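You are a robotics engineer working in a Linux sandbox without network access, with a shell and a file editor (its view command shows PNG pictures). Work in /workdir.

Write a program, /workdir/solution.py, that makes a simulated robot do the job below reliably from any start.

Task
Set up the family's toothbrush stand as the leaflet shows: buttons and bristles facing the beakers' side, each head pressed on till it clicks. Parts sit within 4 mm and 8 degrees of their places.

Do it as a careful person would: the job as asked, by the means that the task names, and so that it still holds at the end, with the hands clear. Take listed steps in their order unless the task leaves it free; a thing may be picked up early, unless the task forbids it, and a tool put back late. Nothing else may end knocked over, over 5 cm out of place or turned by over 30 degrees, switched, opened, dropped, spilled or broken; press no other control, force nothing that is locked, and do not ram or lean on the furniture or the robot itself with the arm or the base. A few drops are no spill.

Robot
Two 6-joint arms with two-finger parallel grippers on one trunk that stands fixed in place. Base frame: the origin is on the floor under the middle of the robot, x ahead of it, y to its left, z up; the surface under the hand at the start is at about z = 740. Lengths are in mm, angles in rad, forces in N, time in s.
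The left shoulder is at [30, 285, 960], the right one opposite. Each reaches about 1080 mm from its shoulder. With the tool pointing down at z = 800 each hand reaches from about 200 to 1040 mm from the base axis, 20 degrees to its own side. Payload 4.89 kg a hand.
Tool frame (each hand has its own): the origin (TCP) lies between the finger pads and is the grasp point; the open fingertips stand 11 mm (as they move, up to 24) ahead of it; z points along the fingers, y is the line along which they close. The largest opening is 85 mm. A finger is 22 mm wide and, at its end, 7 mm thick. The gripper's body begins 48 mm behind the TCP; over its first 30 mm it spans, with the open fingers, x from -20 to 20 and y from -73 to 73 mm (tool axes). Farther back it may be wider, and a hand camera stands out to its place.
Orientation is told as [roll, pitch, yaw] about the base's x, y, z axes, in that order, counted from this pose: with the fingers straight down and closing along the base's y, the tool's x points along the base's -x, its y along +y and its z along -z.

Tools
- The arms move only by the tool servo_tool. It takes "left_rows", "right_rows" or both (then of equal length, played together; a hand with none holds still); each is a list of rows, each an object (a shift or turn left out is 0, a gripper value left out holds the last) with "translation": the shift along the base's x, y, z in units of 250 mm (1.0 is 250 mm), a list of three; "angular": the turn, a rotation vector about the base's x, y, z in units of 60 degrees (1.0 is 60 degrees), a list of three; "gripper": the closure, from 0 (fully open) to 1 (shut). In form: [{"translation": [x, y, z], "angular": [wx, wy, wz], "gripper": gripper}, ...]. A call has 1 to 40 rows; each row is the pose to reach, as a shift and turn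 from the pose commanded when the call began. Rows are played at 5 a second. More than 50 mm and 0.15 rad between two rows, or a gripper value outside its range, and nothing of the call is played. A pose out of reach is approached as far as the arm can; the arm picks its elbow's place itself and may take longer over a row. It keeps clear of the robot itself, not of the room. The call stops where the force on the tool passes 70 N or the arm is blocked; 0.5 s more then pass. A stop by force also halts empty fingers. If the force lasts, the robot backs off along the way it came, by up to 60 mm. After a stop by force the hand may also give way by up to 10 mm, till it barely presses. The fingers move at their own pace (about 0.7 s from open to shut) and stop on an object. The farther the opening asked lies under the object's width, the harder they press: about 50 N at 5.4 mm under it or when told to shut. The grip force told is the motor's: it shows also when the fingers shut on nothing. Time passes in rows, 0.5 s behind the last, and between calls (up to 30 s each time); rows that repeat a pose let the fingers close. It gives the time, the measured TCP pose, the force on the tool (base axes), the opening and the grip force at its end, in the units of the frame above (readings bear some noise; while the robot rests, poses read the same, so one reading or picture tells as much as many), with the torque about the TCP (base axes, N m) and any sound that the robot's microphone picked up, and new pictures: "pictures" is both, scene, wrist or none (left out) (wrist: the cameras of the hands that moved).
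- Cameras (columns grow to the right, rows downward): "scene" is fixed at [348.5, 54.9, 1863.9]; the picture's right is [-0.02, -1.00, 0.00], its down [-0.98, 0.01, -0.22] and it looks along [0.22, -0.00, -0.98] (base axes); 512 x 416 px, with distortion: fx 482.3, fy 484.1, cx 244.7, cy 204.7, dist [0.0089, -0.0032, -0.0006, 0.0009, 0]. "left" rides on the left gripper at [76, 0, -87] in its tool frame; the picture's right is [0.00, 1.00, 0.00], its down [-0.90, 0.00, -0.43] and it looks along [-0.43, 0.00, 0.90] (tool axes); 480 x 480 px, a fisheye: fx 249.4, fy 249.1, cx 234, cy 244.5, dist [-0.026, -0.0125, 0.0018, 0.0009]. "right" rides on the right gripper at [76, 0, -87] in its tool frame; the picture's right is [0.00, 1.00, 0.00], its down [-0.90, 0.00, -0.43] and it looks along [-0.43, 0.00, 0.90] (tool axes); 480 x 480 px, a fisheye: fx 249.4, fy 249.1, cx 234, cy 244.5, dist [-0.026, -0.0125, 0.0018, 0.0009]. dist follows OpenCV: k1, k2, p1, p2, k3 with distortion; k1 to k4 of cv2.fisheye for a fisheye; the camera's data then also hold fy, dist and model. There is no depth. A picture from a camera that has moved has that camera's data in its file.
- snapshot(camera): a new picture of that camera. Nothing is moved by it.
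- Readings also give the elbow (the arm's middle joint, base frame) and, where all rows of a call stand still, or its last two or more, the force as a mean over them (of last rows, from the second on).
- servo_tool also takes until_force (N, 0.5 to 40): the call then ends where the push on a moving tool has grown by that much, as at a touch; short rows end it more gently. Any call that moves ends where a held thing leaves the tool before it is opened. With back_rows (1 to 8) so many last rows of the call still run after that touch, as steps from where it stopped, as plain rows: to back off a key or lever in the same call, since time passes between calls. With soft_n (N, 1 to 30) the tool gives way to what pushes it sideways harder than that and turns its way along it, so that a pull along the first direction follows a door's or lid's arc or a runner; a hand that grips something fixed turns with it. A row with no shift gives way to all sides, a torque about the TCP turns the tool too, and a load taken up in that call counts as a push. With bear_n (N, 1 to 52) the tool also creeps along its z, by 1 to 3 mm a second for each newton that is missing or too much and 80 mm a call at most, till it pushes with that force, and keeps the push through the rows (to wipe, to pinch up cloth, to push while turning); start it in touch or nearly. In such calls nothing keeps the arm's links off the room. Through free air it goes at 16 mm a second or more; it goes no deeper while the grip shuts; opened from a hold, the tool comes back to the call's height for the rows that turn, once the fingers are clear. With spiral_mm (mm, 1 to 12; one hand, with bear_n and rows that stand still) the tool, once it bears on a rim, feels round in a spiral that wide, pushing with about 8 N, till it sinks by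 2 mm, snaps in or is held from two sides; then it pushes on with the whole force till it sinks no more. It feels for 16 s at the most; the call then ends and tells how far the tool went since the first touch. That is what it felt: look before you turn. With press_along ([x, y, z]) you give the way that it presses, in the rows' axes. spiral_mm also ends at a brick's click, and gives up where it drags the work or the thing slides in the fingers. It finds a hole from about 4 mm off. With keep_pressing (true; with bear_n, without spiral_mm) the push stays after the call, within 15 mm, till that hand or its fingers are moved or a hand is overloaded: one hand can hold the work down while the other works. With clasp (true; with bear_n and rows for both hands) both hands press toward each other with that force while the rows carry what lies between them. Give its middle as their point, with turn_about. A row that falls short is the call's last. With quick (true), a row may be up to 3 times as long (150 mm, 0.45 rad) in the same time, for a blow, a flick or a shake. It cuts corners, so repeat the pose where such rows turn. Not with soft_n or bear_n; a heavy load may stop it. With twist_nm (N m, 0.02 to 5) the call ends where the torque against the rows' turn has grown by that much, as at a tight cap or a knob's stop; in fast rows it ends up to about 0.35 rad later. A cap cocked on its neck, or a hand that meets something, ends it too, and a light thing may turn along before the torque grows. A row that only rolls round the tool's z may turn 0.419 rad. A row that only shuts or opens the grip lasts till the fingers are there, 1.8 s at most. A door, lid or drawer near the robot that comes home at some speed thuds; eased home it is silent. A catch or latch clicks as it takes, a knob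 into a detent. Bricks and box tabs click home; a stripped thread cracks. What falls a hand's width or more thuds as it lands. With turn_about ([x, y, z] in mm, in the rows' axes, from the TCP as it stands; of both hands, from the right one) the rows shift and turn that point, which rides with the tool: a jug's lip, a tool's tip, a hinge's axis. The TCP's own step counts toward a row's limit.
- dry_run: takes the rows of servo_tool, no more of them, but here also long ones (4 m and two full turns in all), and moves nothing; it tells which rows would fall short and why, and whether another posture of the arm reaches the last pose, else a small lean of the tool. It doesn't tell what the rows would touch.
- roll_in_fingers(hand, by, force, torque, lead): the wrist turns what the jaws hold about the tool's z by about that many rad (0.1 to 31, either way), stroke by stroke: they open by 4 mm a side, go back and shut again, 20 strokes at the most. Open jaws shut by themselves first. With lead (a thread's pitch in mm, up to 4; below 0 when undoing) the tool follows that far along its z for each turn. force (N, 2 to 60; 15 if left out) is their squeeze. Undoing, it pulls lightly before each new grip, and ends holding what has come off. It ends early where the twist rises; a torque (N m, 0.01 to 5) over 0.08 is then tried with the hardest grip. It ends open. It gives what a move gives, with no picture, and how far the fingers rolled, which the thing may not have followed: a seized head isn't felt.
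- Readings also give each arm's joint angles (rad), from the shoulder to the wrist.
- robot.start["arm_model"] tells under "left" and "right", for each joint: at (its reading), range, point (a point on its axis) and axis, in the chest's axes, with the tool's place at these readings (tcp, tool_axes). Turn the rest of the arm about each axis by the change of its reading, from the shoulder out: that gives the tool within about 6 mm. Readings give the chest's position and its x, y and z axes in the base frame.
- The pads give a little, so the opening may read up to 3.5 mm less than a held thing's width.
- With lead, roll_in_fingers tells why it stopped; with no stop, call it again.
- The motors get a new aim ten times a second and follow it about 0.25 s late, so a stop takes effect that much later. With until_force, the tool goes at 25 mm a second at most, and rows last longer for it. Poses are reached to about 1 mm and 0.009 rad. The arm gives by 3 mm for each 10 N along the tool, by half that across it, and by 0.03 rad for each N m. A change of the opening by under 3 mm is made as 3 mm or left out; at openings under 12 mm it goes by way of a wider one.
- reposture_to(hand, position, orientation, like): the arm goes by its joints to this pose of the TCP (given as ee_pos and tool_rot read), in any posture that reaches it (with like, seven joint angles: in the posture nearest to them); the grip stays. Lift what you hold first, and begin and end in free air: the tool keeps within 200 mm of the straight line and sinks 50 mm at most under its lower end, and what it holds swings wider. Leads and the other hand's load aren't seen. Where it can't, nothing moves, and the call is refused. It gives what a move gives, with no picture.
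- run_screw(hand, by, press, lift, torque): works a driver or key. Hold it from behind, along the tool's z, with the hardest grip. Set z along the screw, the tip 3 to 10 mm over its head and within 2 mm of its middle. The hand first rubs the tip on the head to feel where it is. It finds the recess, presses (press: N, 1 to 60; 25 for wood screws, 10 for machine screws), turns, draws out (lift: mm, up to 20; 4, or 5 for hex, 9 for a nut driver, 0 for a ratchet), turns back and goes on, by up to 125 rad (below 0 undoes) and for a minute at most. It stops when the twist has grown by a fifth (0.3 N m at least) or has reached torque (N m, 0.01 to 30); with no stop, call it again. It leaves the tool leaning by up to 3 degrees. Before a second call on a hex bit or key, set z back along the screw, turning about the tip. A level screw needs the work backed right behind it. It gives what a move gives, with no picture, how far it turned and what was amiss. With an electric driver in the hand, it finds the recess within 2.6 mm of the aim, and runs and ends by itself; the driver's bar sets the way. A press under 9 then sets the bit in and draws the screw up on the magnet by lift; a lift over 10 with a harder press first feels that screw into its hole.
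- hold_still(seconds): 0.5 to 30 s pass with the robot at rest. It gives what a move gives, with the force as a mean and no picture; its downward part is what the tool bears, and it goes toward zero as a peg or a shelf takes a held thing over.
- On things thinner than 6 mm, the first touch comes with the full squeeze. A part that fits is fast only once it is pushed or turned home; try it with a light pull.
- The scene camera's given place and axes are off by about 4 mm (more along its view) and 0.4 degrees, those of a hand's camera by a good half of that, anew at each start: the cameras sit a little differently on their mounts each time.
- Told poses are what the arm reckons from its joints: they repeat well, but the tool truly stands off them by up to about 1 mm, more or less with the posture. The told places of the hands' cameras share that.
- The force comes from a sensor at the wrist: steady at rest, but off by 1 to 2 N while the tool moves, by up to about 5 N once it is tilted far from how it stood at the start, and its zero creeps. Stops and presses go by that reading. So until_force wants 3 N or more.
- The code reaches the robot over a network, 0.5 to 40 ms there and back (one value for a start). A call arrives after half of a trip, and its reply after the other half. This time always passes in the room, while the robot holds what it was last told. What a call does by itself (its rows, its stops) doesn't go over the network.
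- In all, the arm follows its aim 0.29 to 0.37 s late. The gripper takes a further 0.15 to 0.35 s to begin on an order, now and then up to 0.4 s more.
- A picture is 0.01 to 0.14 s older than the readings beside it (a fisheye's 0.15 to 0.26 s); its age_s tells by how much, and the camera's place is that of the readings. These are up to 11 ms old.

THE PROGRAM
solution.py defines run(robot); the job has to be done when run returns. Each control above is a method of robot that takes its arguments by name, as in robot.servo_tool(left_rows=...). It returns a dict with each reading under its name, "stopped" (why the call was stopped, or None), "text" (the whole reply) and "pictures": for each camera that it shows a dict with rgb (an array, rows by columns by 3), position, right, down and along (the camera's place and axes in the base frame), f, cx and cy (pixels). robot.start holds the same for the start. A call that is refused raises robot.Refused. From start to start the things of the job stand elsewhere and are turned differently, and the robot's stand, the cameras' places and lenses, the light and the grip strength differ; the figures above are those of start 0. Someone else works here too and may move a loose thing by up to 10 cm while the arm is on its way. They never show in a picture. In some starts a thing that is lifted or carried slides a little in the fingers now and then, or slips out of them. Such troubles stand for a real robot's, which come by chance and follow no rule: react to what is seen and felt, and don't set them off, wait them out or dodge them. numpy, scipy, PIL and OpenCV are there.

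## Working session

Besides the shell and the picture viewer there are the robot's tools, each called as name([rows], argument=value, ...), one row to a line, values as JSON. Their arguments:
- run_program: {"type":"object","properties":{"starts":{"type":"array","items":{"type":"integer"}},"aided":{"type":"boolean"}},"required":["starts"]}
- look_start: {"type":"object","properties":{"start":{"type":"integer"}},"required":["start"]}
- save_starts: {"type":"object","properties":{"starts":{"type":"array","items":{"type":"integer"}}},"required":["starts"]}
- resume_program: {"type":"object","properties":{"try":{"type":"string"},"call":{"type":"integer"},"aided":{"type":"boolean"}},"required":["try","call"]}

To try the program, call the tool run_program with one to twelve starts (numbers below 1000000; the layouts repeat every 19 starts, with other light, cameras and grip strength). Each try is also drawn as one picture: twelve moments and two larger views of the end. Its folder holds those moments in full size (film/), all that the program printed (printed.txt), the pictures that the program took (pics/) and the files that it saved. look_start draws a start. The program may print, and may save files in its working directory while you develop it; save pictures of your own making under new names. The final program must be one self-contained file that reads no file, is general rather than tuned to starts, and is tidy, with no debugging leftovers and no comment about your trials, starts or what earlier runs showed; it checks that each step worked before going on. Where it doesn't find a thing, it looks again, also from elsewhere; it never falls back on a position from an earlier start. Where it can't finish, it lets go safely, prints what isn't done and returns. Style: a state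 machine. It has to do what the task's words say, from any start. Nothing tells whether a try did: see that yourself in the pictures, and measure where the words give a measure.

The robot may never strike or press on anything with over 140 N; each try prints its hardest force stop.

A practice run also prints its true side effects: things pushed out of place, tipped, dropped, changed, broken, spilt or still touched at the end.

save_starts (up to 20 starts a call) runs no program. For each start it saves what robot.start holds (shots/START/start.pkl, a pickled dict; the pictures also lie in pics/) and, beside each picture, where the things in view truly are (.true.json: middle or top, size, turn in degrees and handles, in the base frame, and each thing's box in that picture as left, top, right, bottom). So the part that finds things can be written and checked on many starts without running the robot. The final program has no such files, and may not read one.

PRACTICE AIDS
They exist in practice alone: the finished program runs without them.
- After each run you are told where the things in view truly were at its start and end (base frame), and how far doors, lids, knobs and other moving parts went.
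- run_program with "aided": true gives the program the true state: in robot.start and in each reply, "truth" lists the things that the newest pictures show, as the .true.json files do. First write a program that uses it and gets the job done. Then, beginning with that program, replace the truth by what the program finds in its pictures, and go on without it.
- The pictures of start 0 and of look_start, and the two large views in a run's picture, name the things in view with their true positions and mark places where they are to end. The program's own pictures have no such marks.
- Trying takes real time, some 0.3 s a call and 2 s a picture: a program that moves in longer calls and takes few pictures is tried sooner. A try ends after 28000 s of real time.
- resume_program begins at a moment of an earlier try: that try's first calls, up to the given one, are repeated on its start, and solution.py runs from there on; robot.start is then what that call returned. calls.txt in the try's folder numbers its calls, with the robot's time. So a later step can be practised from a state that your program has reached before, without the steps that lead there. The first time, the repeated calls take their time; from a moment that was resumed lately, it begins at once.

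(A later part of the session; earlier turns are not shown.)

```bash
cd /workdir && cat src/planning.py src/motion.py
```

```text
# ---------------------------------------------------------------- reach and clearance

SHOULDER = np.array([60.0, 420.0, 960.0])
UPPER_ARM, FOREARM, WRIST_ASIDE, WRIST_AHEAD, WRIST_TO_TCP = 425.0, 392.0, 134.0, 100.0, 242.0
MAX_STRETCH, MAX_ROLL, MAX_HEIGHT = 804.0, 2.95, 1080.0


def tool_down(x, y, z, yaw=0.0):
    return pose(x, y, z, yaw) @ DOWN


class Posture:
    """How an arm stands for each of a stack of tool poses."""

    def __init__(self, side, tools):
        base = SHOULDER * [1, side, 1]
        along, back = tools[:, :3, 2], -tools[:, :3, 0]
        wrist = tools[:, :3, 3] - WRIST_TO_TCP * along
        span = wrist - base
        self.radius = norm(span[:, :2])
        self.pan = np.arctan2(span[:, 1], span[:, 0]) + side * np.arcsin(np.minimum(1, WRIST_ASIDE / self.radius))
        self.outward = np.c_[np.cos(self.pan), np.sin(self.pan), np.zeros(len(tools))]
        left = np.cross(UP, self.outward)
        ahead = unit(np.cross(along, left))
        middle = wrist - WRIST_AHEAD * ahead
        root = middle + side * WRIST_ASIDE * left
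        self.stretch = norm(root - base)
        self.roll = np.arctan2(-np.sum(np.cross(ahead, back) * along, 1), np.sum(ahead * back, 1))
        bend = (UPPER_ARM ** 2 + self.stretch ** 2 - FOREARM ** 2) / (2 * UPPER_ARM * self.stretch)
        rise = np.arcsin((root - base)[:, 2] / self.stretch) + np.arccos(np.clip(bend, -1, 1))
        elbow = base + UPPER_ARM * (np.cos(rise)[:, None] * self.outward + np.sin(rise)[:, None] * UP)
        self.centres = np.stack([middle, middle - 20 * ahead, (middle + root) / 2]
                                + list(np.linspace(root, elbow, 7)), 1)
        self.radii = np.array([50, 48, 48, 60, 48, 46, 46, 48, 55, 70.0])

    @property
    def reachable(self):
        return (self.stretch <= MAX_STRETCH) & (np.abs(self.roll) <= MAX_ROLL) & (self.radius > 230)

    def room(self, blocks):
        """What is left between the arm's links and the blocks or the table."""
        return (np.minimum(block_distance(blocks, self.centres), self.centres[..., 2] - TABLE) - self.radii).min(-1)


@functools.cache
def hand_balls(gap):
    """The hand with its camera as balls in the tool frame: x, y, z, radius."""
    balls = [(x, side * (gap / 2 + y), fingertip(gap), 0) for x in (-11, 11) for y in (0, 7.5) for side in (1, -1)]
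    for a, b, thick, wide in hand_bars(gap):
        for y, z in np.linspace(a, b, int(norm(np.subtract(b, a)) / (1.6 * thick)) + 2):
            balls += [(x, y, z, thick) for x in np.linspace(thick - wide, wide - thick, 2 + int(wide > 2 * thick))]
    balls += [(0, y, -98, 32) for y in (-12, 12)] + [(0, 0, z, 41) for z in (-125, -155, -185)]
    balls += [(0, 0, z, 50) for z in (-225, -260)] + [(48, 0, -104, 14), (62, 0, -100, 14)]
    balls += [(80 + x, y, -96 + z, 12) for x, y, z in itertools.product((-7, 7), repeat=3)]
    balls += [(-44, y, z, 15) for y in (-10, 10) for z in (-90, -106)]
    return np.array(balls, float)


def load_balls(thing, held):
    """A held thing as points in the tool frame."""
    rings = [np.linspace(a, b, 4)[:, ::4] for _, piece in thing.pieces for a, b in zip(piece, piece[1:])]
    points = apply(held, np.concatenate(rings).reshape(-1, 3))
    return np.c_[points, np.ones(len(points))]


def distance(tools, balls, blocks):
    return (block_distance(blocks, apply(tools, balls[:, :3])) - balls[:, 3]).min(-1)


def over_table(tools, balls):
    return (apply(tools, balls[:, :3])[..., 2] - balls[:, 3] - TABLE).min(-1)


def clearance(side, tools, balls, blocks):
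    """For each tool pose, the room left between the arm with these balls and the blocks or the table."""
    return np.min([distance(tools, balls, blocks), 12 * over_table(tools, balls), Posture(side, tools).room(blocks)], 0)


def arm_blocks(side, tool):
    arm = Posture(side, tool[None])
    return ([block(r, r, -r, r, r, pose(*c)) for c, r in zip(arm.centres[0], arm.radii)]
            + [block(78, 76, -310, 25, 30, tool @ pose(x=20))])


# ---------------------------------------------------------------- paths

def coordinates(tool):
    """A tool pose as x, y, z, the turn about the upright, and the lean as a rotation vector."""
    upright = tool @ DOWN
    lean = unit(np.cross(UP, upright[:3, 2])) * tilt_of(upright)
    return np.r_[tool[:3, 3], yaw_of(upright), lean[:2]]


def through(corners):
    """Tool poses in small steps through these coordinates, and the leg that each lies on."""
    legs = []
    for a, b in zip(corners, corners[1:]):
        count = int(max(norm(b[:3] - a[:3]) / 7, norm(b[3:] - a[3:]) / 0.04)) + 1
        legs.append(np.linspace(a, b, count + 1)[1:])
    steps = np.vstack(legs)
    tools = np.tile(np.eye(4), (len(steps), 1, 1))
    turns = Rotation.from_rotvec(np.c_[steps[:, 4:], np.zeros(len(steps))]) * Rotation.from_rotvec(steps[:, 3:4] * UP)
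    tools[:, :3, :3], tools[:, :3, 3] = turns.as_matrix() @ DOWN[:3, :3], steps[:, :3]
    return tools, np.repeat(np.arange(len(legs)), [len(leg) for leg in legs])


def within_reach(side, tools, limit=MAX_STRETCH):
    """The poses, each drawn towards the shoulder as far as the arm needs."""
    tools = tools.copy()
    for _ in range(5):
        arm = Posture(side, tools)
        tools[:, :3, 3] -= arm.outward * np.maximum(arm.stretch - limit, 0)[:, None]
    return tools


def route(side, start, goal, balls, blocks, lowest=0.0):
    """A path up, across and down with the room left at each step; None where there is no free one."""
    ends = Posture(side, np.array([start, goal]))
    first, last = coordinates(start), coordinates(goal)
    winding = np.diff(ends.roll + ends.pan)[0]
    last[3] = first[3] + winding + wrap(last[3] - first[3] - winding)
    lowest = min(max(lowest, first[2], last[2]), MAX_HEIGHT)
    best = (5.0, None)
    for detour in (False, True):
        for height in np.linspace(lowest, MAX_HEIGHT, int((MAX_HEIGHT - lowest) / 30) + 2):
            up, over = first.copy(), last.copy()
            up[2] = over[2] = height
            nearer = [np.r_[min(c[0], 600), c[1:]] for c in (up, over)] if detour else []
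            tools, legs = through([first, up, *nearer, over, last])
            tools = within_reach(side, tools, max(MAX_STRETCH, *ends.stretch) + 0.5)
            arm = Posture(side, tools)
            if np.abs(np.unwrap(arm.roll)).max() > 3.08 or arm.radius.min() < 200:
                continue
            room = clearance(side, tools, balls, blocks)
            across = room[(legs > 0) & (legs < legs[-1])].min()
            if room.min() > min(3.0, room[0] - 1, room[-1] - 1) and across > best[0]:
                best = across, (tools, room)
                if across > 24:
                    return best[1]
    return best[1]


def split_at_descent(path):
    """The path as its way up and across, and its way down."""
    tools, room = path
    top = np.flatnonzero(tools[:, 2, 3] > tools[:, 2, 3].max() - 0.5)[-1]
    return (tools[:top + 1], room[:top + 1]), (tools[top:], room[top:])


# ---------------------------------------------------------------- grips

@dataclass(frozen=True)
class Grip:
    turns: tuple        # of the tool about the part's axis, in degrees; at 90 the camera faces the front
    height: float       # of the spot on the part's axis that the pads close on
    depth: float        # how far the fingertips reach past that spot
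    width: float
    squeeze: float      # how far under the width the fingers are sent
    cost: float = 0.0
    corner: float = 0.0  # a leaning hand takes the part this much nearer to the pads' corner on its foot's side
    slack: float = 15.0  # how much wider than the part the fingers open over the table

    @property
    def opening(self):
        return min(self.width + self.slack, FULL_GAP)

    @property
    def release(self):
        return self.width + 6

    def grasp(self, yaw, tilt):
        """The tool's pose in the part's frame."""
        return (pose(z=self.height, yaw=yaw) @ turn(y=-tilt) @ DOWN
                @ pose(x=-self.corner * np.sign(np.sin(2 * tilt).round(3)), z=self.depth - fingertip(self.width)))

    def grasps(self):
        return np.array([[self.grasp(yaw * DEG, tilt) for tilt in TILTS] for yaw in self.turns])


ALL_ROUND = tuple(range(0, 360, 15))
ACROSS, LENGTHWISE = (90, 270), (0, 180)
TILTS = np.array([0] + [side * angle for angle in (10, 20, 30, 40, 50, 60, 90, 120, 135, 150) for side in (1, -1)]) * DEG
GRIPS = {
    HANDLE: [Grip((90,), 100, 7, 28, 8), Grip((270,), 100, 7, 28, 8, 0.5), Grip(LENGTHWISE, 108, 7, 23.5, 8, 8)],
    RING: [Grip(ALL_ROUND, 5.5, 3.5, 16.3, 3.8, corner=7.5)],
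    HEAD: [Grip((90,), 62, 15, 14, 9), Grip((270,), 62, 15, 14, 9, 0.5), Grip(ALL_ROUND, 17, 9, 13.3, 9, 4)],
    COVER: [Grip(ACROSS, 18, 10, 21.2, 3.7), Grip(LENGTHWISE, 18, 10, 24, 3.7, 0.5)],
    HOOD: [Grip(LENGTHWISE, 64, 14, 40, 3.2), Grip(ACROSS, 64, 14, 74, 3.2, 2)],
    BEAKER: [Grip(ALL_ROUND, 76, 18, 53, 3.5)],
    TUBE: [Grip(LENGTHWISE, 92, 16, 21, 5.3), Grip(ACROSS, 92, 16, 44, 7, 2)],
}
# for a part that has fallen over: shallow, so that the fingertips stay off the table
RIGHTING_GRIPS = {
    HANDLE: [Grip(turns, height, 7, width, 8, cost, -4) for turns, width in ((ACROSS, 28), (LENGTHWISE, 24))
             for height, cost in ((75, 0), (96, 0.5), (50, 3))],
    RING: [Grip(ALL_ROUND, 6.5, 4.5, 16.3, 3.8, corner=-6)],
    HEAD: [Grip(ALL_ROUND, 17, 3.7, 13.3, 9, corner=-7.2, slack=22)],
    COVER: [Grip(turns, height, 6.2, width, 3.7, corner=-4.8)
            for turns, width in ((ACROSS, 21.2), (LENGTHWISE, 24)) for height in (18, 10)],
    HOOD: [Grip(turns, height, 10, width, 3.2) for turns, width in ((ACROSS, 74), (LENGTHWISE, 40)) for height in (55, 25)],
    BEAKER: [Grip(ALL_ROUND, 62, 12, 52.3, 3.5), Grip(ALL_ROUND, 20, 12, 48.3, 3.5)],
    TUBE: [Grip(ACROSS, 60, 7, 36, 5.3, corner=-4, slack=25)],
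}


def grips_of(thing):
    return (GRIPS if thing.upright else RIGHTING_GRIPS)[thing.shape]


@dataclass
class Plan:
    cost: float
    side: int
    thing: Thing
    grip: Grip
    grasp: np.ndarray   # the tool in the part's frame
    spin: float         # the part's turn about its axis at the goal, where that makes no difference

    @property
    def key(self):
        return self.side, self.thing, self.grip, round(self.grasp[2, 0], 1)


@dataclass
class Stroke:
    """The shut fingertips go down at the start and slide a thing over the table."""
    cost: float
    side: int
    thing: Thing
    start: np.ndarray   # the tool in the thing's frame
    shift: np.ndarray   # of the tool

    @property
    def key(self):
        return self.side, self.thing, round(np.arctan2(self.shift[1], self.shift[0]))


def between_pads(thing, held, plan):
    """The thing's pose in the tool frame once the closing pads have centred it and squared it up."""
    spot = apply(held, UP * plan.grip.height)
    squared = inverse(plan.grasp)
    x, _, z = spot - apply(squared, UP * plan.grip.height)
    return pose(x, 0, z) @ squared


def pose_cost(side, tools, lift, gap, blocks, touching):
    """How awkward each pose is to work at and to leave straight up; infinite where it can't be done."""
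    raised = np.array([shifted(tools, UP * height) for height in (0, lift / 2, lift)])
    arms = [Posture(side, level) for level in raised[::2]]
    lean = np.arccos(np.clip(-tools[:, 2, 2], -1, 1))
    possible = arms[0].reachable & arms[1].reachable & (lean < 62 * DEG)
    cost = np.full(len(tools), np.inf)
    if possible.any():
        poses, balls = raised[:, possible].reshape(-1, 4, 4), hand_balls(gap)
        room = clearance(side, poses, balls, blocks).reshape(3, -1).min(0)
        fits = distance(poses, balls, touching).reshape(3, -1).min(0) > 0.3
        cost[possible] = np.where(fits & (room > 1.5), 6 * ramp(room, 14, 1.5) ** 2, np.inf)
    return (cost + lean / (20 * DEG) + (lean / (45 * DEG)) ** 4 + 0.7 * ramp(arms[1].stretch, 785, MAX_STRETCH)
            + ramp(np.abs(arms[0].roll), 2.6, MAX_ROLL))


def grip_costs(side, thing, T, lift, opened, blocks, touching, like=None):
    """For each grip, a table of the costs of its turns (rows) and tilts (columns) on the thing at T.

    Given other such tables, it leaves out the tilts that those rule out.
    """
    tables = []
    for k, grip in enumerate(grips_of(thing)):
        tools = T @ grip.grasps
        wanted = (np.abs(tools[..., 2, 1]) < 0.2) & (np.isfinite(like[k]).any(0) if like else True)
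        cost = np.full(wanted.shape, np.inf)
        if wanted.any():
            cost[wanted] = pose_cost(side, tools[wanted], lift, grip.opening if opened else grip.release, blocks,
                                     touching + thing.blocks(T))
        tables.append(cost + 0.3 * (TILTS < 0))
    return tables


def pair_up(side, thing, picks, places, turned):
    """The plans that a pick and a place allow together; turned is the turn from the one to the other."""
    plans = []
    period = 360 / thing.shape.symmetry if thing.shape.symmetry else 15
    for grip, pick, place in zip(grips_of(thing), picks, places):
        spin = np.subtract.outer(grip.turns, grip.turns).T
        cost = np.where((spin % period == 0)[..., None], pick[:, None] + place[None], np.inf)
        cost += grip.cost + 0.15 * np.abs(wrap(turned + spin * DEG))[..., None]
        for t in np.flatnonzero(np.isfinite(cost).any((0, 1))):
            for index in np.argsort(cost[..., t], axis=None)[:3]:
                a, b = divmod(index, len(grip.turns))
                if np.isfinite(cost[a, b, t]):
                    plans.append(Plan(cost[a, b, t], side, thing, grip, grip.grasps[a, t], spin[a, b] * DEG))
    return plans
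# ---------------------------------------------------------------- the hands

class Trouble(Exception):
    """Something did not go as it should; the job looks at it afresh."""


class Hand:
    """One arm with its gripper and camera. It keeps the pose that it last commanded, as rows count from there."""

    def __init__(self, robot, name):
        self.robot, self.name = robot, name
        self.side = 1 if name == "left" else -1
        self.mount = CAMERA_MOUNT
        self.calibrated = False
        self.load = None            # the thing in the fingers
        self.held = None            # its pose in the tool frame
        self.heard = ""
        self.zero = np.zeros(3)
        self._read(robot.start)
        self.aim = self.pose

    def _read(self, reply):
        self.pose = pose(*reply[self.name + "_ee_pos"])
        self.pose[:3, :3] = Rotation.from_euler("xyz", reply[self.name + "_tool_rot"]).as_matrix() @ DOWN[:3, :3]
        self.gap = reply[self.name + "_finger_gap"]
        self.squeeze = reply[self.name + "_grip_force"]
        self.force = reply[self.name + "_contact_force"] - self.zero
        self.heard += " ".join(line for line in reply.get("text", "").splitlines() if line.startswith("heard"))
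        self.picture = reply.get("pictures", {}).get(self.name)

    def play(self, poses, gap=None, look=False, **options):
        """Plays the poses as rows. Returns why the arm stopped short, or None."""
        poses = list(poses) + [poses[-1]] * (2 if look else 1)
        while poses:
            batch, poses = poses[:40], poses[40:]
            rows = [{"translation": ((T[:3, 3] - self.aim[:3, 3]) / 250).tolist(),
                     "angular": (Rotation.from_matrix(T[:3, :3] @ self.aim[:3, :3].T).as_rotvec() / (60 * DEG)).tolist()}
                    for T in batch]
            if gap is not None:
                rows[0]["gripper"] = float(np.clip(1 - gap / FULL_GAP, 0, 1))
            pictures = "wrist" if look and not poses else "none"
            reply = self.robot.servo_tool(**{self.name + "_rows": rows}, pictures=pictures, **options)
            self._read(reply)
            self.aim = self.pose if reply["stopped"] else batch[-1]
            if reply["stopped"]:
                return reply["stopped"]
        return None

    def line(self, goal, step):
        """Poses from the commanded one straight to the goal, at most step mm apart."""
        shift = goal[:3, 3] - self.aim[:3, 3]
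        spin = Rotation.from_matrix(goal[:3, :3] @ self.aim[:3, :3].T).as_rotvec()
        count = int(max(norm(shift) / step, norm(spin) / min(0.14, 0.012 * step))) + 1
        return [pose(*self.aim[:3, 3] + shift * k) @ turn(*spin * k) @ pose(*-self.aim[:3, 3]) @ self.aim
                for k in np.linspace(0, 1, count + 1)[1:]]

    def move(self, goal, step=12.0, **options):
        self._run(self.line(goal, step), **options)

    def tare(self):
        self.zero, self.force = self.zero + self.force, np.zeros(3)

    def touch(self, goal, force, step, **options):
        """Goes straight towards the goal till something pushes back; tells whether it did."""
        start, way = self.aim, unit((goal - self.aim)[:3, 3])
        stopped = self.play(self.line(goal, step), until_force=force, **options)
        if stopped and "as was asked" not in stopped:
            raise Trouble(f"the {self.name} arm {stopped}")
        if stopped:
            self.aim = shifted(start, way * (way @ (self.pose - start)[:3, 3]))
        return bool(stopped)

    def trim(self, view):
        """Makes up for half of what the hand falls short of its commanded pose; the rest comes and goes by itself."""
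        log("  trim", brief(inverse(self.aim) @ view.tool))  # dbg
        short = inverse(self.aim) @ view.tool
        self.aim = self.aim @ pose(*short[:3, 3] / 2) @ turn(*Rotation.from_matrix(short[:3, :3]).as_rotvec() / 2)

    def rise(self, height, **options):
        goal = shifted(self.aim, UP * np.clip(MAX_HEIGHT - self.aim[2, 3], 0, height))
        self.move(within_reach(self.side, goal[None], MAX_STRETCH + 4)[0], 8, **options)

    def follow(self, tools, room, **options):
        """Follows a path, the more slowly the less room there is."""
        pace = np.clip(8 + minimum_filter1d(room, 9), 12, 46)
        rows = [self.aim]
        for T, following, step in zip(tools, tools[1:], pace):
            spin = Rotation.from_matrix(following[:3, :3] @ rows[-1][:3, :3].T).magnitude()
            if norm(following[:3, 3] - rows[-1][:3, 3]) > step or spin > 0.14:
                rows.append(T)
        self._run(rows[1:] + [tools[-1]], **options)

    def _run(self, poses, **options):
        stopped = self.play(poses, **options)
        if stopped:
            raise Trouble(f"the {self.name} arm {stopped}")

    def set_gap(self, gap, look=False):
        self._run([self.aim], gap=gap, look=look)

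    def view(self):
        picture = self.picture or self.robot.snapshot(camera=self.name)["pictures"][self.name]
        self.picture = None
        return View(picture, self)

    @property
    def is_holding(self):
        return self.squeeze > 4 and self.gap > 6

    @property
    def balls(self):
        own = hand_balls(round(self.gap))
        return own if self.load is None else np.vstack([own, load_balls(self.load, self.held)])
```

```bash
cd /workdir && cat src/geometry.py
```

```text
"""Sets up the toothbrush stand as its leaflet shows, with the two hand cameras as the only eyes.

Lengths are in mm and angles in rad. A pose is a 4 x 4 matrix. A part's frame has its origin in the
middle of its foot, z up and its front (button, bristles, the stand's beaker side) towards -y.
"""
import collections
import copy
import functools
import itertools
from dataclasses import dataclass, field
from enum import Enum, auto

import cv2
import numpy as np
from scipy.ndimage import minimum_filter1d
from scipy.spatial.transform import Rotation

# ---------------------------------------------------------------- poses

TABLE = 740.0
DEG = np.pi / 180
FAR = 120.0
UP = np.array([0.0, 0.0, 1.0])
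DOWN = np.diag([-1.0, 1.0, -1.0, 1.0])


def pose(x=0.0, y=0.0, z=0.0, yaw=0.0):
    c, s = np.cos(yaw), np.sin(yaw)
    return np.array([[c, -s, 0, x], [s, c, 0, y], [0, 0, 1, z], [0, 0, 0, 1.0]])


def turn(x=0.0, y=0.0, z=0.0):
    """The pose that turns by this rotation vector."""
    T = np.eye(4)
    T[:3, :3] = Rotation.from_rotvec([x, y, z]).as_matrix()
    return T


def inverse(T):
    out = np.eye(4)
    out[:3, :3] = T[:3, :3].T
    out[:3, 3] = -T[:3, 3] @ T[:3, :3]
    return out


def apply(T, points):
    """Points carried by one pose, or by each of a stack of poses."""
    points = np.asarray(points, float)
    if points.ndim == 1:
        return T[..., :3, :3] @ points + T[..., :3, 3]
    return points @ np.swapaxes(T[..., :3, :3], -1, -2) + T[..., None, :3, 3]


def shifted(T, by):
    return pose(*by) @ T


def yaw_of(T):
    return np.arctan2(T[1, 0] - T[0, 1], T[0, 0] + T[1, 1])


def heading_of(T):
    """The way that a part's axis points on the table if it lies, or else its turn."""
    return np.arctan2(T[1, 2], T[0, 2]) if abs(T[2, 2]) < 0.7 else np.arctan2(T[1, 0], T[0, 0])


def tilt_of(T):
    return np.arccos(np.clip(T[2, 2], -1, 1))


def wrap(angle, period=2 * np.pi):
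    return (angle + period / 2) % period - period / 2


def norm(v):
    return np.linalg.norm(v, axis=-1)


def unit(v):
    return v / (norm(v)[..., None] + 1e-12)


def ramp(value, zero, one):
    return np.clip((value - zero) / (one - zero), 0, 1)


# ---------------------------------------------------------------- shapes

def outline(half_x, half_y, radius=None, count=32):
    """Points round a rectangle with rounded corners; with no radius, round an ellipse."""
    angle = (np.arange(count) + 0.5) * 2 * np.pi / count
    way = np.c_[np.cos(angle), np.sin(angle)]
    if radius is None:
        return way * [half_x, half_y]
    return np.sign(way) * [half_x - radius, half_y - radius] + way * radius


def loft(*sections, frame=np.eye(4)):
    """The corners of a convex piece; a section is its z with a radius or with the measures of an outline."""
    rings = [np.c_[outline(*(s[1:] if len(s) > 2 else s[1:] * 2)), np.full(32, s[0])] for s in sections]
    return apply(frame, np.array(rings).reshape(-1, 3)).reshape(len(sections), 32, 3)


def block(half_x, half_y, low, high, radius=0.0, frame=np.eye(4)):
    """A bounding block with rounded upright edges: its middle's pose and its measures."""
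    return frame @ pose(z=(low + high) / 2), np.array([half_x, half_y, (high - low) / 2, radius], float)


def block_distance(blocks, points):
    """How far each point lies outside the nearest block (below 0: inside); only counts up to FAR."""
    points = np.asarray(points, np.float32)
    nearest = np.full(points.shape[:-1], FAR, np.float32)
    if not points.size:
        return nearest
    low, high = points.reshape(-1, 3).min(0), points.reshape(-1, 3).max(0)
    for T, size in blocks:
        middle, half = T[:3, 3], np.abs(T[:3, :3]) @ size[:3]
        if (np.maximum(low - middle, middle - high) - half).max() > FAR:
            continue
        x, y, z, radius = size.tolist()
        q = np.abs((points - middle.astype(np.float32)) @ T[:3, :3].astype(np.float32))
        a, b, c = q[..., 0] - (x - radius), q[..., 1] - (y - radius), q[..., 2] - z
        side = np.sqrt(np.maximum(a, 0) ** 2 + np.maximum(b, 0) ** 2) + np.minimum(np.maximum(a, b), 0) - radius
        whole = np.sqrt(np.maximum(side, 0) ** 2 + np.maximum(c, 0) ** 2) + np.minimum(np.maximum(side, c), 0)
        nearest = np.minimum(nearest, whole)
    return nearest


def hidden_by(blocks, eye, points, margin=0.0):
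    """Which points have one of the blocks between them and the eye."""
    hidden = np.zeros(points.shape[:-1], bool)
    if not len(blocks) or not points.size:
        return hidden
    sight = points.reshape(-1, 3).mean(0) - eye
    spread = norm(points - eye - sight).max()
    middles = np.array([T[:3, 3] for T, _ in blocks]) - eye
    aside = norm(middles - np.clip(middles @ sight / (sight @ sight), 0, 1)[:, None] * sight)
    near = aside < spread + margin + norm(np.array([size[:3] for _, size in blocks]))
    for T, size in itertools.compress(blocks, near):
        start = (eye - T[:3, 3]) @ T[:3, :3]
        way = (points - eye) @ T[:3, :3] + 1e-9
        half = size[:3] + [margin, margin, 0]
        first, second = (-half - start) / way, (half - start) / way
        enter, leave = np.minimum(first, second).max(-1), np.maximum(first, second).min(-1)
        hidden |= (enter < leave) & (enter < 0.998) & (leave > 0)
    return hidden


@dataclass(eq=False)
class Shape:
    """What a kind of thing looks like (convex pieces), the room it takes and how it can lie."""
    pieces: list                # (colour, corners); colour None is the thing's own
    blocks: list
    symmetry: int               # equal looks in one turn about z; 0 for round things
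    rests: list = field(default_factory=list)   # poses on the table other than upright
    marks: list = field(default_factory=list)   # flat patches: (colour, frame, (half x, half y, radius))
    shaded: float = -np.inf     # edges below this height lie in the thing's own shade and tell little

    def __post_init__(self):
        self.corners = np.vstack([piece.reshape(-1, 3) for _, piece in self.pieces])
        self.height = self.corners[:, 2].max()
        self.middle = np.array([0, 0, self.height / 2])


HANDLE_LENGTH, HANDLE_SHOULDER = 159.0, 130.0
RING_HEIGHT, HEAD_LENGTH, COVER_HEIGHT = 9.0, 69.0, 27.5
STAND_TOP, HOLE_FLOOR, RECESS_FLOOR, PEG_FOOT, PEG_TOP = 30.0, 8.0, 23.0, 24.0, 41.0
SOCKETS = {"pink": (-105.0, 38.0), "blue": (-45.0, 38.0), "green": (15.0, 38.0)}
BEAKER_HOLES = {"purple": (-103.0, -30.0), "teal": (-28.0, -30.0)}
TUBE_HOLE, RECESS = (100.0, 38.0), (88.0, -30.0)
PEGS = [(70.0, -25.0), (106.0, -25.0)]
RACK_TOP, RACK_PEGS = 14.0, [-92.0, -46.0, 0.0, 46.0, 92.0]
FRONT = turn(x=90 * DEG)                        # its z points to the front
FACE = pose(z=62) @ FRONT                       # a head's round face
LEAFLET_FACE = turn(x=-28 * DEG)
TABLE_HALF = np.array([350.0, 675.0])
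WALL_GAP, SHELF_DEPTH, SHELF_HEIGHT = 100.0, 340.0, 680.0


def lying(height, roll=0.0, pitch=90 * DEG):
    return pose(z=height) @ turn(y=pitch) @ pose(yaw=roll)


def upended(height):
    return lying(height, pitch=np.pi)


def hole(x, y, *size):
    return "hole", pose(x, y, STAND_TOP), size


STAND = Shape(
    [("white", loft((0, 145, 68, 6), (STAND_TOP, 145, 68, 6)))], [block(145, 68, 0, STAND_TOP, 6)], 1,
    marks=[hole(x, y, 14.5, 12.5, 0.5) for x, y in SOCKETS.values()] + [hole(x, 17, 5, 5, 5) for x, _ in SOCKETS.values()]
    + [hole(x, y, 25.5, 25.5, 25.5) for x, y in BEAKER_HOLES.values()]
    + [hole(*TUBE_HOLE, 14.5, 14.5, 14.5), hole(*RECESS, 38, 21, 0.5)], shaded=STAND_TOP - 1)
RACK = Shape([("wood", loft((0, 115, 22, 1), (RACK_TOP, 115, 22, 1)))], [block(115, 22, 0, RACK_TOP)], 2)
HANDLE = Shape(
    [(None, loft((0, 12, 10, 6.5), (3, 14, 12, 8), (102, 14, 12, 8), (HANDLE_SHOULDER, 9, 9, 9)))],
    [block(14, 12, 0, 112, 8), block(12, 11, 112, HANDLE_SHOULDER, 9), block(3, 3, HANDLE_SHOULDER, HANDLE_LENGTH, 3)],
    1, [lying(height, k * 90 * DEG) for k, height in enumerate((14, 12, 14, 12))],
    [("button", pose(0, -12.5, 88.5) @ FRONT, (5.5, 6, 5.5)), ("button", pose(0, -12.2, 62) @ FRONT, (1.9, 11, 0.1))])
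RING = Shape([(None, loft((0, 8.3), (RING_HEIGHT, 8.3)))], [block(8.3, 8.3, 0, RING_HEIGHT, 8.3)], 0, [lying(8.3)])
HEAD = Shape(
    [("pale", loft((0, 6.6), (23, 6.6), (34, 4.8))), ("pale", loft((34, 4.8), (56, 3.8))),
     ("pale", loft((-3.6, 7), (3.9, 7), frame=FACE)), ("bristle", loft((3.9, 6.1), (12.3, 6.1), frame=FACE))],
    [block(6.6, 6.6, 0, 30, 6.6), block(5, 5, 30, 56, 5), block(7, 7, -4, 12.5, 7, FACE)],
    1, [lying(6.8), lying(6.8, np.pi), lying(8.6, -90 * DEG, 95 * DEG), lying(6.6, 90 * DEG, 85 * DEG)])
COVER = Shape([("yellow", loft((0, 10.6, 12, 4.5), (COVER_HEIGHT, 10.6, 12, 4.5)))],
              [block(10.6, 12, 0, COVER_HEIGHT, 4)], 2, [lying(10.6), lying(12, 90 * DEG), upended(COVER_HEIGHT)])
HOOD = Shape([("glass", loft((0, 37, 20, 2), (78, 37, 20, 2)))], [block(37, 20, 0, 78, 2)], 2,
             [lying(37), lying(20, 90 * DEG), upended(78)], [("glass", pose(z=77.7), (37.4, 20, 2))])
BEAKER = Shape([(None, loft((0, 23.2), (79.5, 27)))], [block(25, 25, 0, 40, 25), block(27, 27, 40, 80, 27)], 0,
               [lying(23.2, pitch=87.3 * DEG), upended(79.5)])
TUBE = Shape(
    [("red", loft((29, 15.3), (83, 20, 9.3))), ("pale", loft((83, 20, 9.3), (132, 24.4, 1))),
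     ("pale", loft((0, 13.6), (27, 13.6)))],
    [block(14, 14, 0, 26, 14), block(18, 15, 26, 62, 14), block(21, 11, 62, 95, 9), block(24, 7, 95, 132, 4)],
    2, [lying(19, 90 * DEG, 96 * DEG)])
LEAFLET = Shape([("white", loft((0, 211, 0.5, 0.5), (301, 211, 0.5, 0.5), frame=LEAFLET_FACE))],
                [block(212, 110, -20, 302, 0, LEAFLET_FACE @ pose(y=109))], 1)


@dataclass(eq=False)
class Thing:
    name: str
    shape: Shape
    colour: str = None
    local: np.ndarray = None    # its pose on its base, None while it is not found
    base: "Thing" = None        # what it stands in; None if it is loose
    doubtful: bool = False      # whether it takes a closer look to tell how it lies
    mistaken: list = field(default_factory=list)    # blocks of what was last wrongly taken for it

    @property
    def found(self):
        return self.local is not None and (self.base is None or self.base.found)

    @property
    def pose(self):
        return self.local if self.base is None else self.base.pose @ self.local

    def put(self, T, base=None):
        self.base = base
        self.local = T if base is None or T is None else inverse(base.pose) @ T

    @property
    def upright(self):
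        return tilt_of(self.pose) < 20 * DEG

    @property
    def pieces(self):
        return [(colour or self.colour, corners) for colour, corners in self.shape.pieces]

    def blocks(self, T=None):
        T = self.pose if T is None else T
        return [(T @ frame, size) for frame, size in self.shape.blocks]


# ---------------------------------------------------------------- the gripper

CAMERA_MOUNT = np.array([[0, -0.9026, -0.4305, 76.2], [1, 0, 0, 0], [0, -0.4305, 0.9026, -87.3], [0, 0, 0, 1.0]])
FULL_GAP = 85.0


def fingertip(gap):
    """How far the fingertips stand ahead of the TCP."""
    return np.sqrt(57.5 ** 2 - (gap / 2 - 5.7) ** 2) - 33.3


def finger_links(gap):
    """One finger as bars in the tool's y-z plane: (from, to, half thickness, half width)."""
    inner, tip = gap / 2, fingertip(gap)
    joint = np.array([inner + 7.5, tip - 44.2])
    heel = joint + [18, -6.5]
    swing = np.arctan2(37, 44) - np.arctan2(joint[0] - 13.2, joint[1] + 77.5)
    knuckle = np.array([30.6, -83.5]) + pose(yaw=swing)[:2, :2] @ [31.5, -4.1]
    return [((inner + 3.75, tip - 3.75), (inner + 3.75, tip - 33.75), 3.75, 11),
            ((inner + 9.5, tip - 22), joint + [1.5, 0], 4.5, 9),
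            (joint, heel, 5.5, 9), (heel, knuckle, 6, 11), (knuckle, (30.6, -83.5), 6.5, 11),
            (joint, (13.2, -77.5), 6, 20)]


def hand_bars(gap):
    """Both fingers and the palm."""
    bars = [((side * a[0], a[1]), (side * b[0], b[1]), thick, wide)
            for a, b, thick, wide in finger_links(gap) for side in (1, -1)]
    return bars + [((-22, -58), (22, -58), 10, 20), ((-30, -74), (30, -74), 12, 24)]
```

```bash
cd /workdir && cat kv.py lg.sh e3.py ed.py && RAW=1 SZ=80 S=2 C=4 python kv.py 021_start9 513:head 560:head && ./lg.sh 021_start9 490 600 "head" | cut -c1-200 | head -90
```

```text
"""kv.py run call[:name] ... : overlays of kept fits"""
from dev import *
SH=dict(STAND=STAND,RACK=RACK,HANDLE=HANDLE,RING=RING,HEAD=HEAD,COVER=COVER,HOOD=HOOD,BEAKER=BEAKER,TUBE=TUBE)
def brief(T): return " ".join(f"{v:.1f}" for v in T[:3,3])+" / "+" ".join(f"{v:.1f}" for v in Rotation.from_matrix(T[:3,:3]).as_rotvec()/DEG)
def kept(run): return pickle.load(open(f'runs/{run}/kept.pkl','rb'))
def rec(run,k):
    h=FakeHand();h.mount=k['mount'];h.name=k['hand']
    fs=sorted(glob.glob(f"runs/{run}/pics/*_{k['hand']}.png"),key=lambda f:int(os.path.basename(f).split('_')[0]))
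    num=lambda f:int(os.path.basename(f).split('_')[0])
    fs=[f for f in fs if k['call']<=num(f)<=k['call']*1.35+10]
    if 'eye' in k: f=min(fs,key=lambda f:norm(np.array(json.load(open(f[:-3]+'json'))['position'])-k['eye'])+1e-5*num(f))
    else:
        t=Thing('',SH[k['shape']],k['colour'])
        def sc(f):
            _,_,o,ok=measure_edges(t,k['after'],view(f,h,k['gap']),[],1.5);return (ok/(1+(o/.4)**2)).sum()
        f=max([f for f in fs if abs(num(f)-k["call"]*1.13)<14],key=sc)
    v=view(f,h,k['gap']);h.load=None
    if k['load']:
        h.load=Thing('load',SH[k['load'][0]],k['load'][1]);h.held=k['load'][2]
        if not k['own']: raw=v.raw;v=v.without(h.load,h.held)
    t=Thing(k['name'],SH[k['shape']],k['colour'])
    blocks=list(k['room'])+[b for n,s,c,T,me in k['things'] if not me for b in Thing(n,SH[s],c,T).blocks()]
    return v,t,blocks
OFF=0
if __name__=='__main__':
    run=sys.argv[1];K=kept(run);ims=[];size=int(os.environ.get('SZ',70));s=int(os.environ.get('S',3))
    for a in sys.argv[2:]:
        c,_,n=a.partition(':')
        ks=[k for k in K if k['call']==int(c) and n in k['name']]
        v,t,b=rec(run,ks[0]);mid=apply(ks[0]['after'],t.shape.middle)
        im=overlay(v,[],s,mid,size=size) if os.environ.get('RAW') else None
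        if im is not None: ims.append(im)
        im=overlay(v,[(t,ks[0]['after'])],s,mid,b,1.5,size);cv2.putText(im,a,(4,14),0,.5,(255,255,255));ims.append(im)
    mont(ims,int(os.environ.get('C',3)),'v/a.png')
#!/bin/bash
# lg.sh run from to [grep-v pattern]
awk -v a=$2 -v b=$3 '{n=substr($1,2,length($1)-2)+0; if(n>=a&&n<=b) print}' runs/$1/log.txt | grep -vE "found \[|trim|${4:-zzzz}" | cut -c1-150
# practice only: lets go of some parts in mid-carry, to exercise the recovery
_carry = Job.carry
def _dropping_carry(self):
    if not hasattr(self, "_drops"):
        self._rng = np.random.default_rng(int(abs(self.scene.stand.pose[0, 3] * 1000)))
        groups = [range(0, 3), range(3, 6), list(range(6, 9)) + [12, 13], range(9, 12), [14], [15, 16], [17]]
        pick = self._rng.choice(len(groups), N_DROPS, replace=False)
        self._drops = [] if self.drawn else [self.scene.steps[self._rng.choice(list(groups[k]))] for k in pick]
        log("DROPS", [s.name for s in self._drops])
    if self.step in self._drops:
        self._drops.remove(self.step)
        hand, step = self.hand, self.step
        self.park(self.hands[-hand.side])
        goal = within_reach(hand.side, self.over_seat(max(step.hover + 4, step.entry + SIGHT))[None])[0]
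        tools, room = self.way(hand, goal, 0)
        k = max(2, int(len(tools) * self._rng.uniform(0.1, 0.4)))
        hand.follow(tools[:k], room[:k])
        gap = hand.gap
        log("DROP", hand.load.name, apply(hand.pose @ hand.held, hand.load.shape.middle))
        hand.set_gap(min(gap + 20, 85))
        hand.move(shifted(hand.aim, UP * 0.1), 6)
        hand.set_gap(max(gap - 4, 0))
        raise Trouble("the hand has lost its load (practice)")
    return _carry(self)
Job.carry = _dropping_carry
N_DROPS = 3
def sub(path,*pairs):
    p='/workdir/src/'+path;s=open(p).read()
    for a,b in pairs:
        assert s.count(a)==1,(path,s.count(a),a)
        s=s.replace(a,b)
    open(p,'w').write(s)
def between(path,a,b,new):
    p='/workdir/src/'+path;s=open(p).read()
    i=s.index(a);j=s.index(b,i) if b else len(s)
    open(p,'w').write(s[:i]+new+s[j:])
[511] grip 13.3 34.4 [-0.6  0.5 -0.6]
[513]   slide 5.5 0.45 0.53
[537] grip 13.7 40.8 [-0.6  0.8  0.8]
[539]   slide -2.5 0.54 0.40
[540]   slide -8.5 0.67 0.34
[540]   miss 0.0 -42.1 -4.0 / -0.1 0.2 -0.1
[542]   slide -14.0 0.64 0.40
[542]   miss -0.1 -5.2 -0.7 / -0.1 0.2 -0.1
[544]   insert [0 0] True 0.9 of 0.0 [0.5 0.  0.5]
[558] grip 13.3 38.3 [ 0.1 -1.5  1.4]
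[560]   slide 4.5 0.45 0.56
[561] TEXT the right wrist leant on something, up to 85 N
[561] TEXT hardest press of base, trunk or arm so far: 84 N
[561] TEXT stops so far: 1
[561] TEXT stopped in row 16 (right hand): the arm was blocked (hand on something outside); the commanded pose is now the measured one
[561] PRINT Carry: the right arm stopped in row 16 (right hand): the arm was blocked (hand on something outside); the commanded pose is now the measur
[562] TEXT the right wrist leant on something, up to 10 N
[562] TEXT hardest press of base, trunk or arm so far: 84 N
[562] TEXT stops so far: 1
[563] TEXT hardest press of base, trunk or arm so far: 84 N
[563] TEXT stops so far: 1
[564] TEXT hardest press of base, trunk or arm so far: 84 N
[564] TEXT stops so far: 1
[565] TEXT hardest press of base, trunk or arm so far: 84 N
[565] TEXT stops so far: 1
[566] TEXT hardest press of base, trunk or arm so far: 84 N
[566] TEXT stops so far: 1
[567] TEXT hardest press of base, trunk or arm so far: 84 N
[567] TEXT stops so far: 1
[568] TEXT hardest press of base, trunk or arm so far: 84 N
[568] TEXT stops so far: 1
[569] TEXT hardest press of base, trunk or arm so far: 84 N
[569] TEXT stops so far: 1
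[570] TEXT hardest press of base, trunk or arm so far: 84 N
[570] TEXT stops so far: 1
[571] TEXT hardest press of base, trunk or arm so far: 84 N
[571] TEXT stops so far: 1
[572] TEXT hardest press of base, trunk or arm so far: 84 N
[572] TEXT stops so far: 1
[573] TEXT the right wrist leant on something, up to 81 N
[573] TEXT hardest press of base, trunk or arm so far: 84 N
[573] TEXT stops so far: 2
[573] TEXT stopped in row 33 (right hand): the arm was blocked (hand on something outside); the commanded pose is now the measured one
[573] PRINT Carry: the right arm stopped in row 33 (right hand): the arm was blocked (hand on something outside); the commanded pose is now the measur
[574] TEXT hardest press of base, trunk or arm so far: 84 N
[574] TEXT stops so far: 2
[575] TEXT hardest press of base, trunk or arm so far: 84 N
[575] TEXT stops so far: 2
[576] TEXT hardest press of base, trunk or arm so far: 84 N
[576] TEXT stops so far: 2
[577] TEXT hardest press of base, trunk or arm so far: 84 N
[577] TEXT stops so far: 2
[578] TEXT hardest press of base, trunk or arm so far: 84 N
[578] TEXT stops so far: 2
[579] TEXT hardest press of base, trunk or arm so far: 84 N
[579] TEXT stops so far: 2
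[580] TEXT hardest press of base, trunk or arm so far: 84 N
[580] TEXT stops so far: 2
[581] TEXT hardest press of base, trunk or arm so far: 84 N
[581] TEXT stops so far: 2
[582] TEXT hardest press of base, trunk or arm so far: 84 N
[582] TEXT stops so far: 2
[583] TEXT hardest press of base, trunk or arm so far: 84 N
[583] TEXT stops so far: 2
[584] TEXT hardest press of base, trunk or arm so far: 84 N
[584] TEXT stops so far: 2
[585] TEXT the right wrist leant on something, up to 34 N
[585] TEXT hardest press of base, trunk or arm so far: 84 N
[585] TEXT stops so far: 3
[585] TEXT stopped in row 31 (right hand): the arm was blocked; the commanded pose is now the measured one
[585] PRINT Carry: the right arm stopped in row 31 (right hand): the arm was blocked; the commanded pose is now the measured one
[586] TEXT hardest press of base, trunk or arm so far: 84 N
[586] TEXT stops so far: 3
[587] TEXT hardest press of base, trunk or arm so far: 84 N
[587] TEXT stops so far: 3
[588] TEXT hardest press of base, trunk or arm so far: 84 N
[588] TEXT stops so far: 3
[589] TEXT hardest press of base, trunk or arm so far: 84 N
[589] TEXT stops so far: 3
[590] TEXT hardest press of base, trunk or arm so far: 84 N
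[590] TEXT stops so far: 3
[591] TEXT hardest press of base, trunk or arm so far: 84 N
[591] TEXT stops so far: 3
[592] TEXT hardest press of base, trunk or arm so far: 84 N
[592] TEXT stops so far: 3
[593] TEXT hardest press of base, trunk or arm so far: 84 N
[593] TEXT stops so far: 3
[594] TEXT hardest press of base, trunk or arm so far: 84 N
[594] TEXT stops so far: 3
[595] TEXT hardest press of base, trunk or arm so far: 84 N
```

View /workdir/v/a.png

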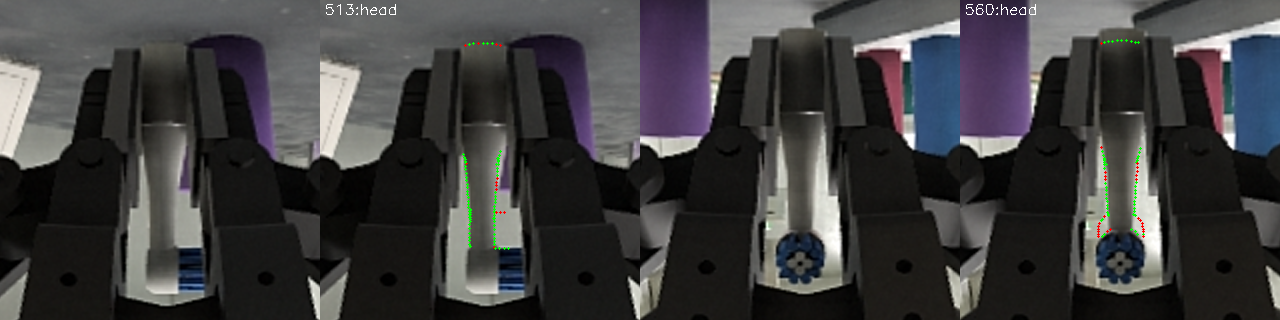

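```bash
cd /workdir && grep -n "def refit" -A62 src/vision.py; grep -n "def slide_of" -A25 src/vision.py; grep -n "^def \|^class \|    def " src/vision.py
```

```text
272:def refit(thing, T, view, blocks, spread, frame, gain, starts=()):
273-    """Like fit, also from the given other poses, but T stands unless another pose does better by the gain."""
274-    kept = fit(thing, T, [view], blocks, np.full(6, 1e-6), 1.5)
275-    best = fit(thing, T, [view], blocks, spread, 4, frame)
276-    others = [fit(thing, start, [view], blocks, spread, 4, start @ inverse(T) @ frame) for start in starts]
277-    most = max(result.in_view for result in [best] + others)
278-    best = max([best] + others, key=lambda result: 2 * result.closeness * result.in_view / (result.in_view + most)
279-               - 0.04 * (result is not best))
280-    log("  refit", thing.name, brief(inverse(frame) @ best.pose @ inverse(T) @ frame), f"{kept.closeness:.2f} {best.closeness:.2f} {best.share:.2f}", best.count)  # dbg
281-    return best if best.good and best.closeness > kept.closeness + gain else kept
282-
283-
284-def slide_of(thing, T, view, blocks):
285-    """The rise (below 0: the drop) that best explains a held thing's edges, and how much better than none it does."""
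286-    rises = np.arange(-18, 6.1, 0.5)
287-    scores = []
288-    for rise in rises:
289-        _, slopes, offsets, found = measure_edges(thing, shifted(T, UP * rise), view, blocks, 1.5)
290-        weights = np.clip(np.abs(slopes @ UP) - 0.15, 0, 1)
291-        scores.append(np.sum(weights * found / (1 + (offsets / 0.6) ** 2)) / (weights.sum() + 3))
292-    scores = np.array(scores)
293-    moved = scores * (np.abs(rises) >= 2)
294-    log("  slide", rises[moved.argmax()], f"{scores[np.abs(rises) <= 1].max():.2f} {moved.max():.2f}")  # dbg
295-    return rises[moved.argmax()], moved.max() - scores[np.abs(rises) <= 1].max()
296-
297-
298-def calibrate(hand, stand, views, blocks):
299-    """Finds how the hand's camera truly sits, from views of the stand with the hand turned differently."""
300-    T, mount = stand.pose, hand.mount
301-    spread = np.array([8, 8, 1e-3, 1e-5, 1e-5, 0.1, 4, 4, 4, 0.01, 0.01, 0.01, 0.25])
302-    total = np.zeros(13)
303-    for radius in (6, 6, 4, 2.5, 1.5, 1.5):
304-        rows, offsets, expected = [], [], 0
305-        for view in views:
306-            points, slopes, offset, found = measure_edges(stand, nudge(T, total) @ T, view, blocks, radius)
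307-            rows.append(np.c_[motion_rows(points, slopes, T), -motion_rows(points, slopes, view.camera),
308-                              np.ones(len(points))][found])
309-            offsets.append(offset[found] - total[12])
310-            expected += len(points)
311-        rows, offsets = np.vstack(rows), np.concatenate(offsets)
312-        step = robust_step(rows, offsets, spread, total, max(0.4, radius / 5))
313-        total += step
314-        hand.mount = nudge(mount, total[6:]) @ mount
315-    on_edge = int(np.sum(np.abs(offsets - rows @ step) < 0.9))
316-    return Fit(nudge(T, total) @ T, on_edge / max(expected, 1), on_edge)
317-
318-
319-# ---------------------------------------------------------------- looking for a thing
320-
321-def probes(thing):
322-    """Points (colour, inside, outside) that should, and should not, show each of the thing's colours."""
323-    shape = thing.shape
324-    groups = {}
325-    for colour, piece in thing.pieces:
326-        rings = np.concatenate([np.linspace(a, b, int(norm(b.mean(0) - a.mean(0)) / 14) + 2)[:-1] + (b - a) / 50
327-                                for a, b in zip(piece, piece[1:])] + [piece[-1:]])[:, ::4]
328-        if shape in (STAND, RACK):
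329-            half = piece[-1].max(0)
330-            grid = np.array(list(itertools.product(np.linspace(-1, 1, 21), np.linspace(-1, 1, 7 if shape is STAND else 2))))
331-            inside = np.c_[grid * (half[:2] - 6), np.full(len(grid), half[2])]
332-            rim = np.linspace(-1, 1, 9)
333-            rim = np.array([(a, b) for side in (1, -1) for t in rim for a, b in ((side, t), (t, side))])
334-            inside = np.vstack([inside, np.c_[rim * (half[:2] - 6), np.full(len(rim), half[2])]])
284:def slide_of(thing, T, view, blocks):
285-    """The rise (below 0: the drop) that best explains a held thing's edges, and how much better than none it does."""
286-    rises = np.arange(-18, 6.1, 0.5)
287-    scores = []
288-    for rise in rises:
289-        _, slopes, offsets, found = measure_edges(thing, shifted(T, UP * rise), view, blocks, 1.5)
290-        weights = np.clip(np.abs(slopes @ UP) - 0.15, 0, 1)
291-        scores.append(np.sum(weights * found / (1 + (offsets / 0.6) ** 2)) / (weights.sum() + 3))
292-    scores = np.array(scores)
293-    moved = scores * (np.abs(rises) >= 2)
294-    log("  slide", rises[moved.argmax()], f"{scores[np.abs(rises) <= 1].max():.2f} {moved.max():.2f}")  # dbg
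295-    return rises[moved.argmax()], moved.max() - scores[np.abs(rises) <= 1].max()
296-
297-
298-def calibrate(hand, stand, views, blocks):
299-    """Finds how the hand's camera truly sits, from views of the stand with the hand turned differently."""
300-    T, mount = stand.pose, hand.mount
301-    spread = np.array([8, 8, 1e-3, 1e-5, 1e-5, 0.1, 4, 4, 4, 0.01, 0.01, 0.01, 0.25])
302-    total = np.zeros(13)
303-    for radius in (6, 6, 4, 2.5, 1.5, 1.5):
304-        rows, offsets, expected = [], [], 0
305-        for view in views:
306-            points, slopes, offset, found = measure_edges(stand, nudge(T, total) @ T, view, blocks, radius)
307-            rows.append(np.c_[motion_rows(points, slopes, T), -motion_rows(points, slopes, view.camera),
308-                              np.ones(len(points))][found])
309-            offsets.append(offset[found] - total[12])
9:class View:
12:    def __init__(self, picture, hand):
27:    def camera(self):
31:    def eye(self):
34:    def project(self, points):
41:    def on_level(self, pixels, z):
52:    def sample(image, pixels):
58:    def shows(self, colour, pixels):
61:    def is_open(self, pixels):
64:    def _open_pixels(self, rgb, gap):
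79:    def without(self, thing, held):
91:    def _table_grey(self, rgb):
102:    def map(self, colour):
108:    def _measure(self, colour):
127:    def sees(self, points, blocks=(), margin=1.0):
133:def silhouette(thing, T, view):
140:    def flat(points):
144:    def along(loop, spacing):
174:def find_edges(view, colour, pixels, normals, reach):
201:def measure_edges(thing, T, view, blocks, reach):
218:def motion_rows(points, slopes, frame):
223:def nudge(frame, step):
227:def robust_step(rows, offsets, spread, so_far, scale):
241:class Fit:
249:    def good(self):
253:def fit(thing, T, views, blocks=(), spread=ON_TABLE, reach=5.0, frame=None):
272:def refit(thing, T, view, blocks, spread, frame, gain, starts=()):
284:def slide_of(thing, T, view, blocks):
298:def calibrate(hand, stand, views, blocks):
321:def probes(thing):
348:def support(thing, poses, views, blocks=()):
367:def grid_round(T, middle, reach, count, turns):
374:def front_votes(thing, poses, views, blocks):
395:def face_forward(thing, T, views, blocks):
402:def opening_votes(thing, T, views, blocks):
426:def lie_of(thing, T, views, blocks, floor):
430:    def rated(start, spread, penalty):
454:def search(thing, views, blocks, allowed, rests=(np.eye(4),)):
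508:def from_above(views, colour, height=0.0, blocks=()):
516:def best_match(image, pattern, reach, yaws):
530:def table_pattern(x, y):
535:def leaflet_pattern(x, y):
540:class Room:
543:    def __init__(self, views):
553:    def on_table(self, points, margin=5.0):
556:    def find_leaflet(self, views, blocks):
562:    def find_clutter(self, views, blocks):
574:    def blocks(self):
```

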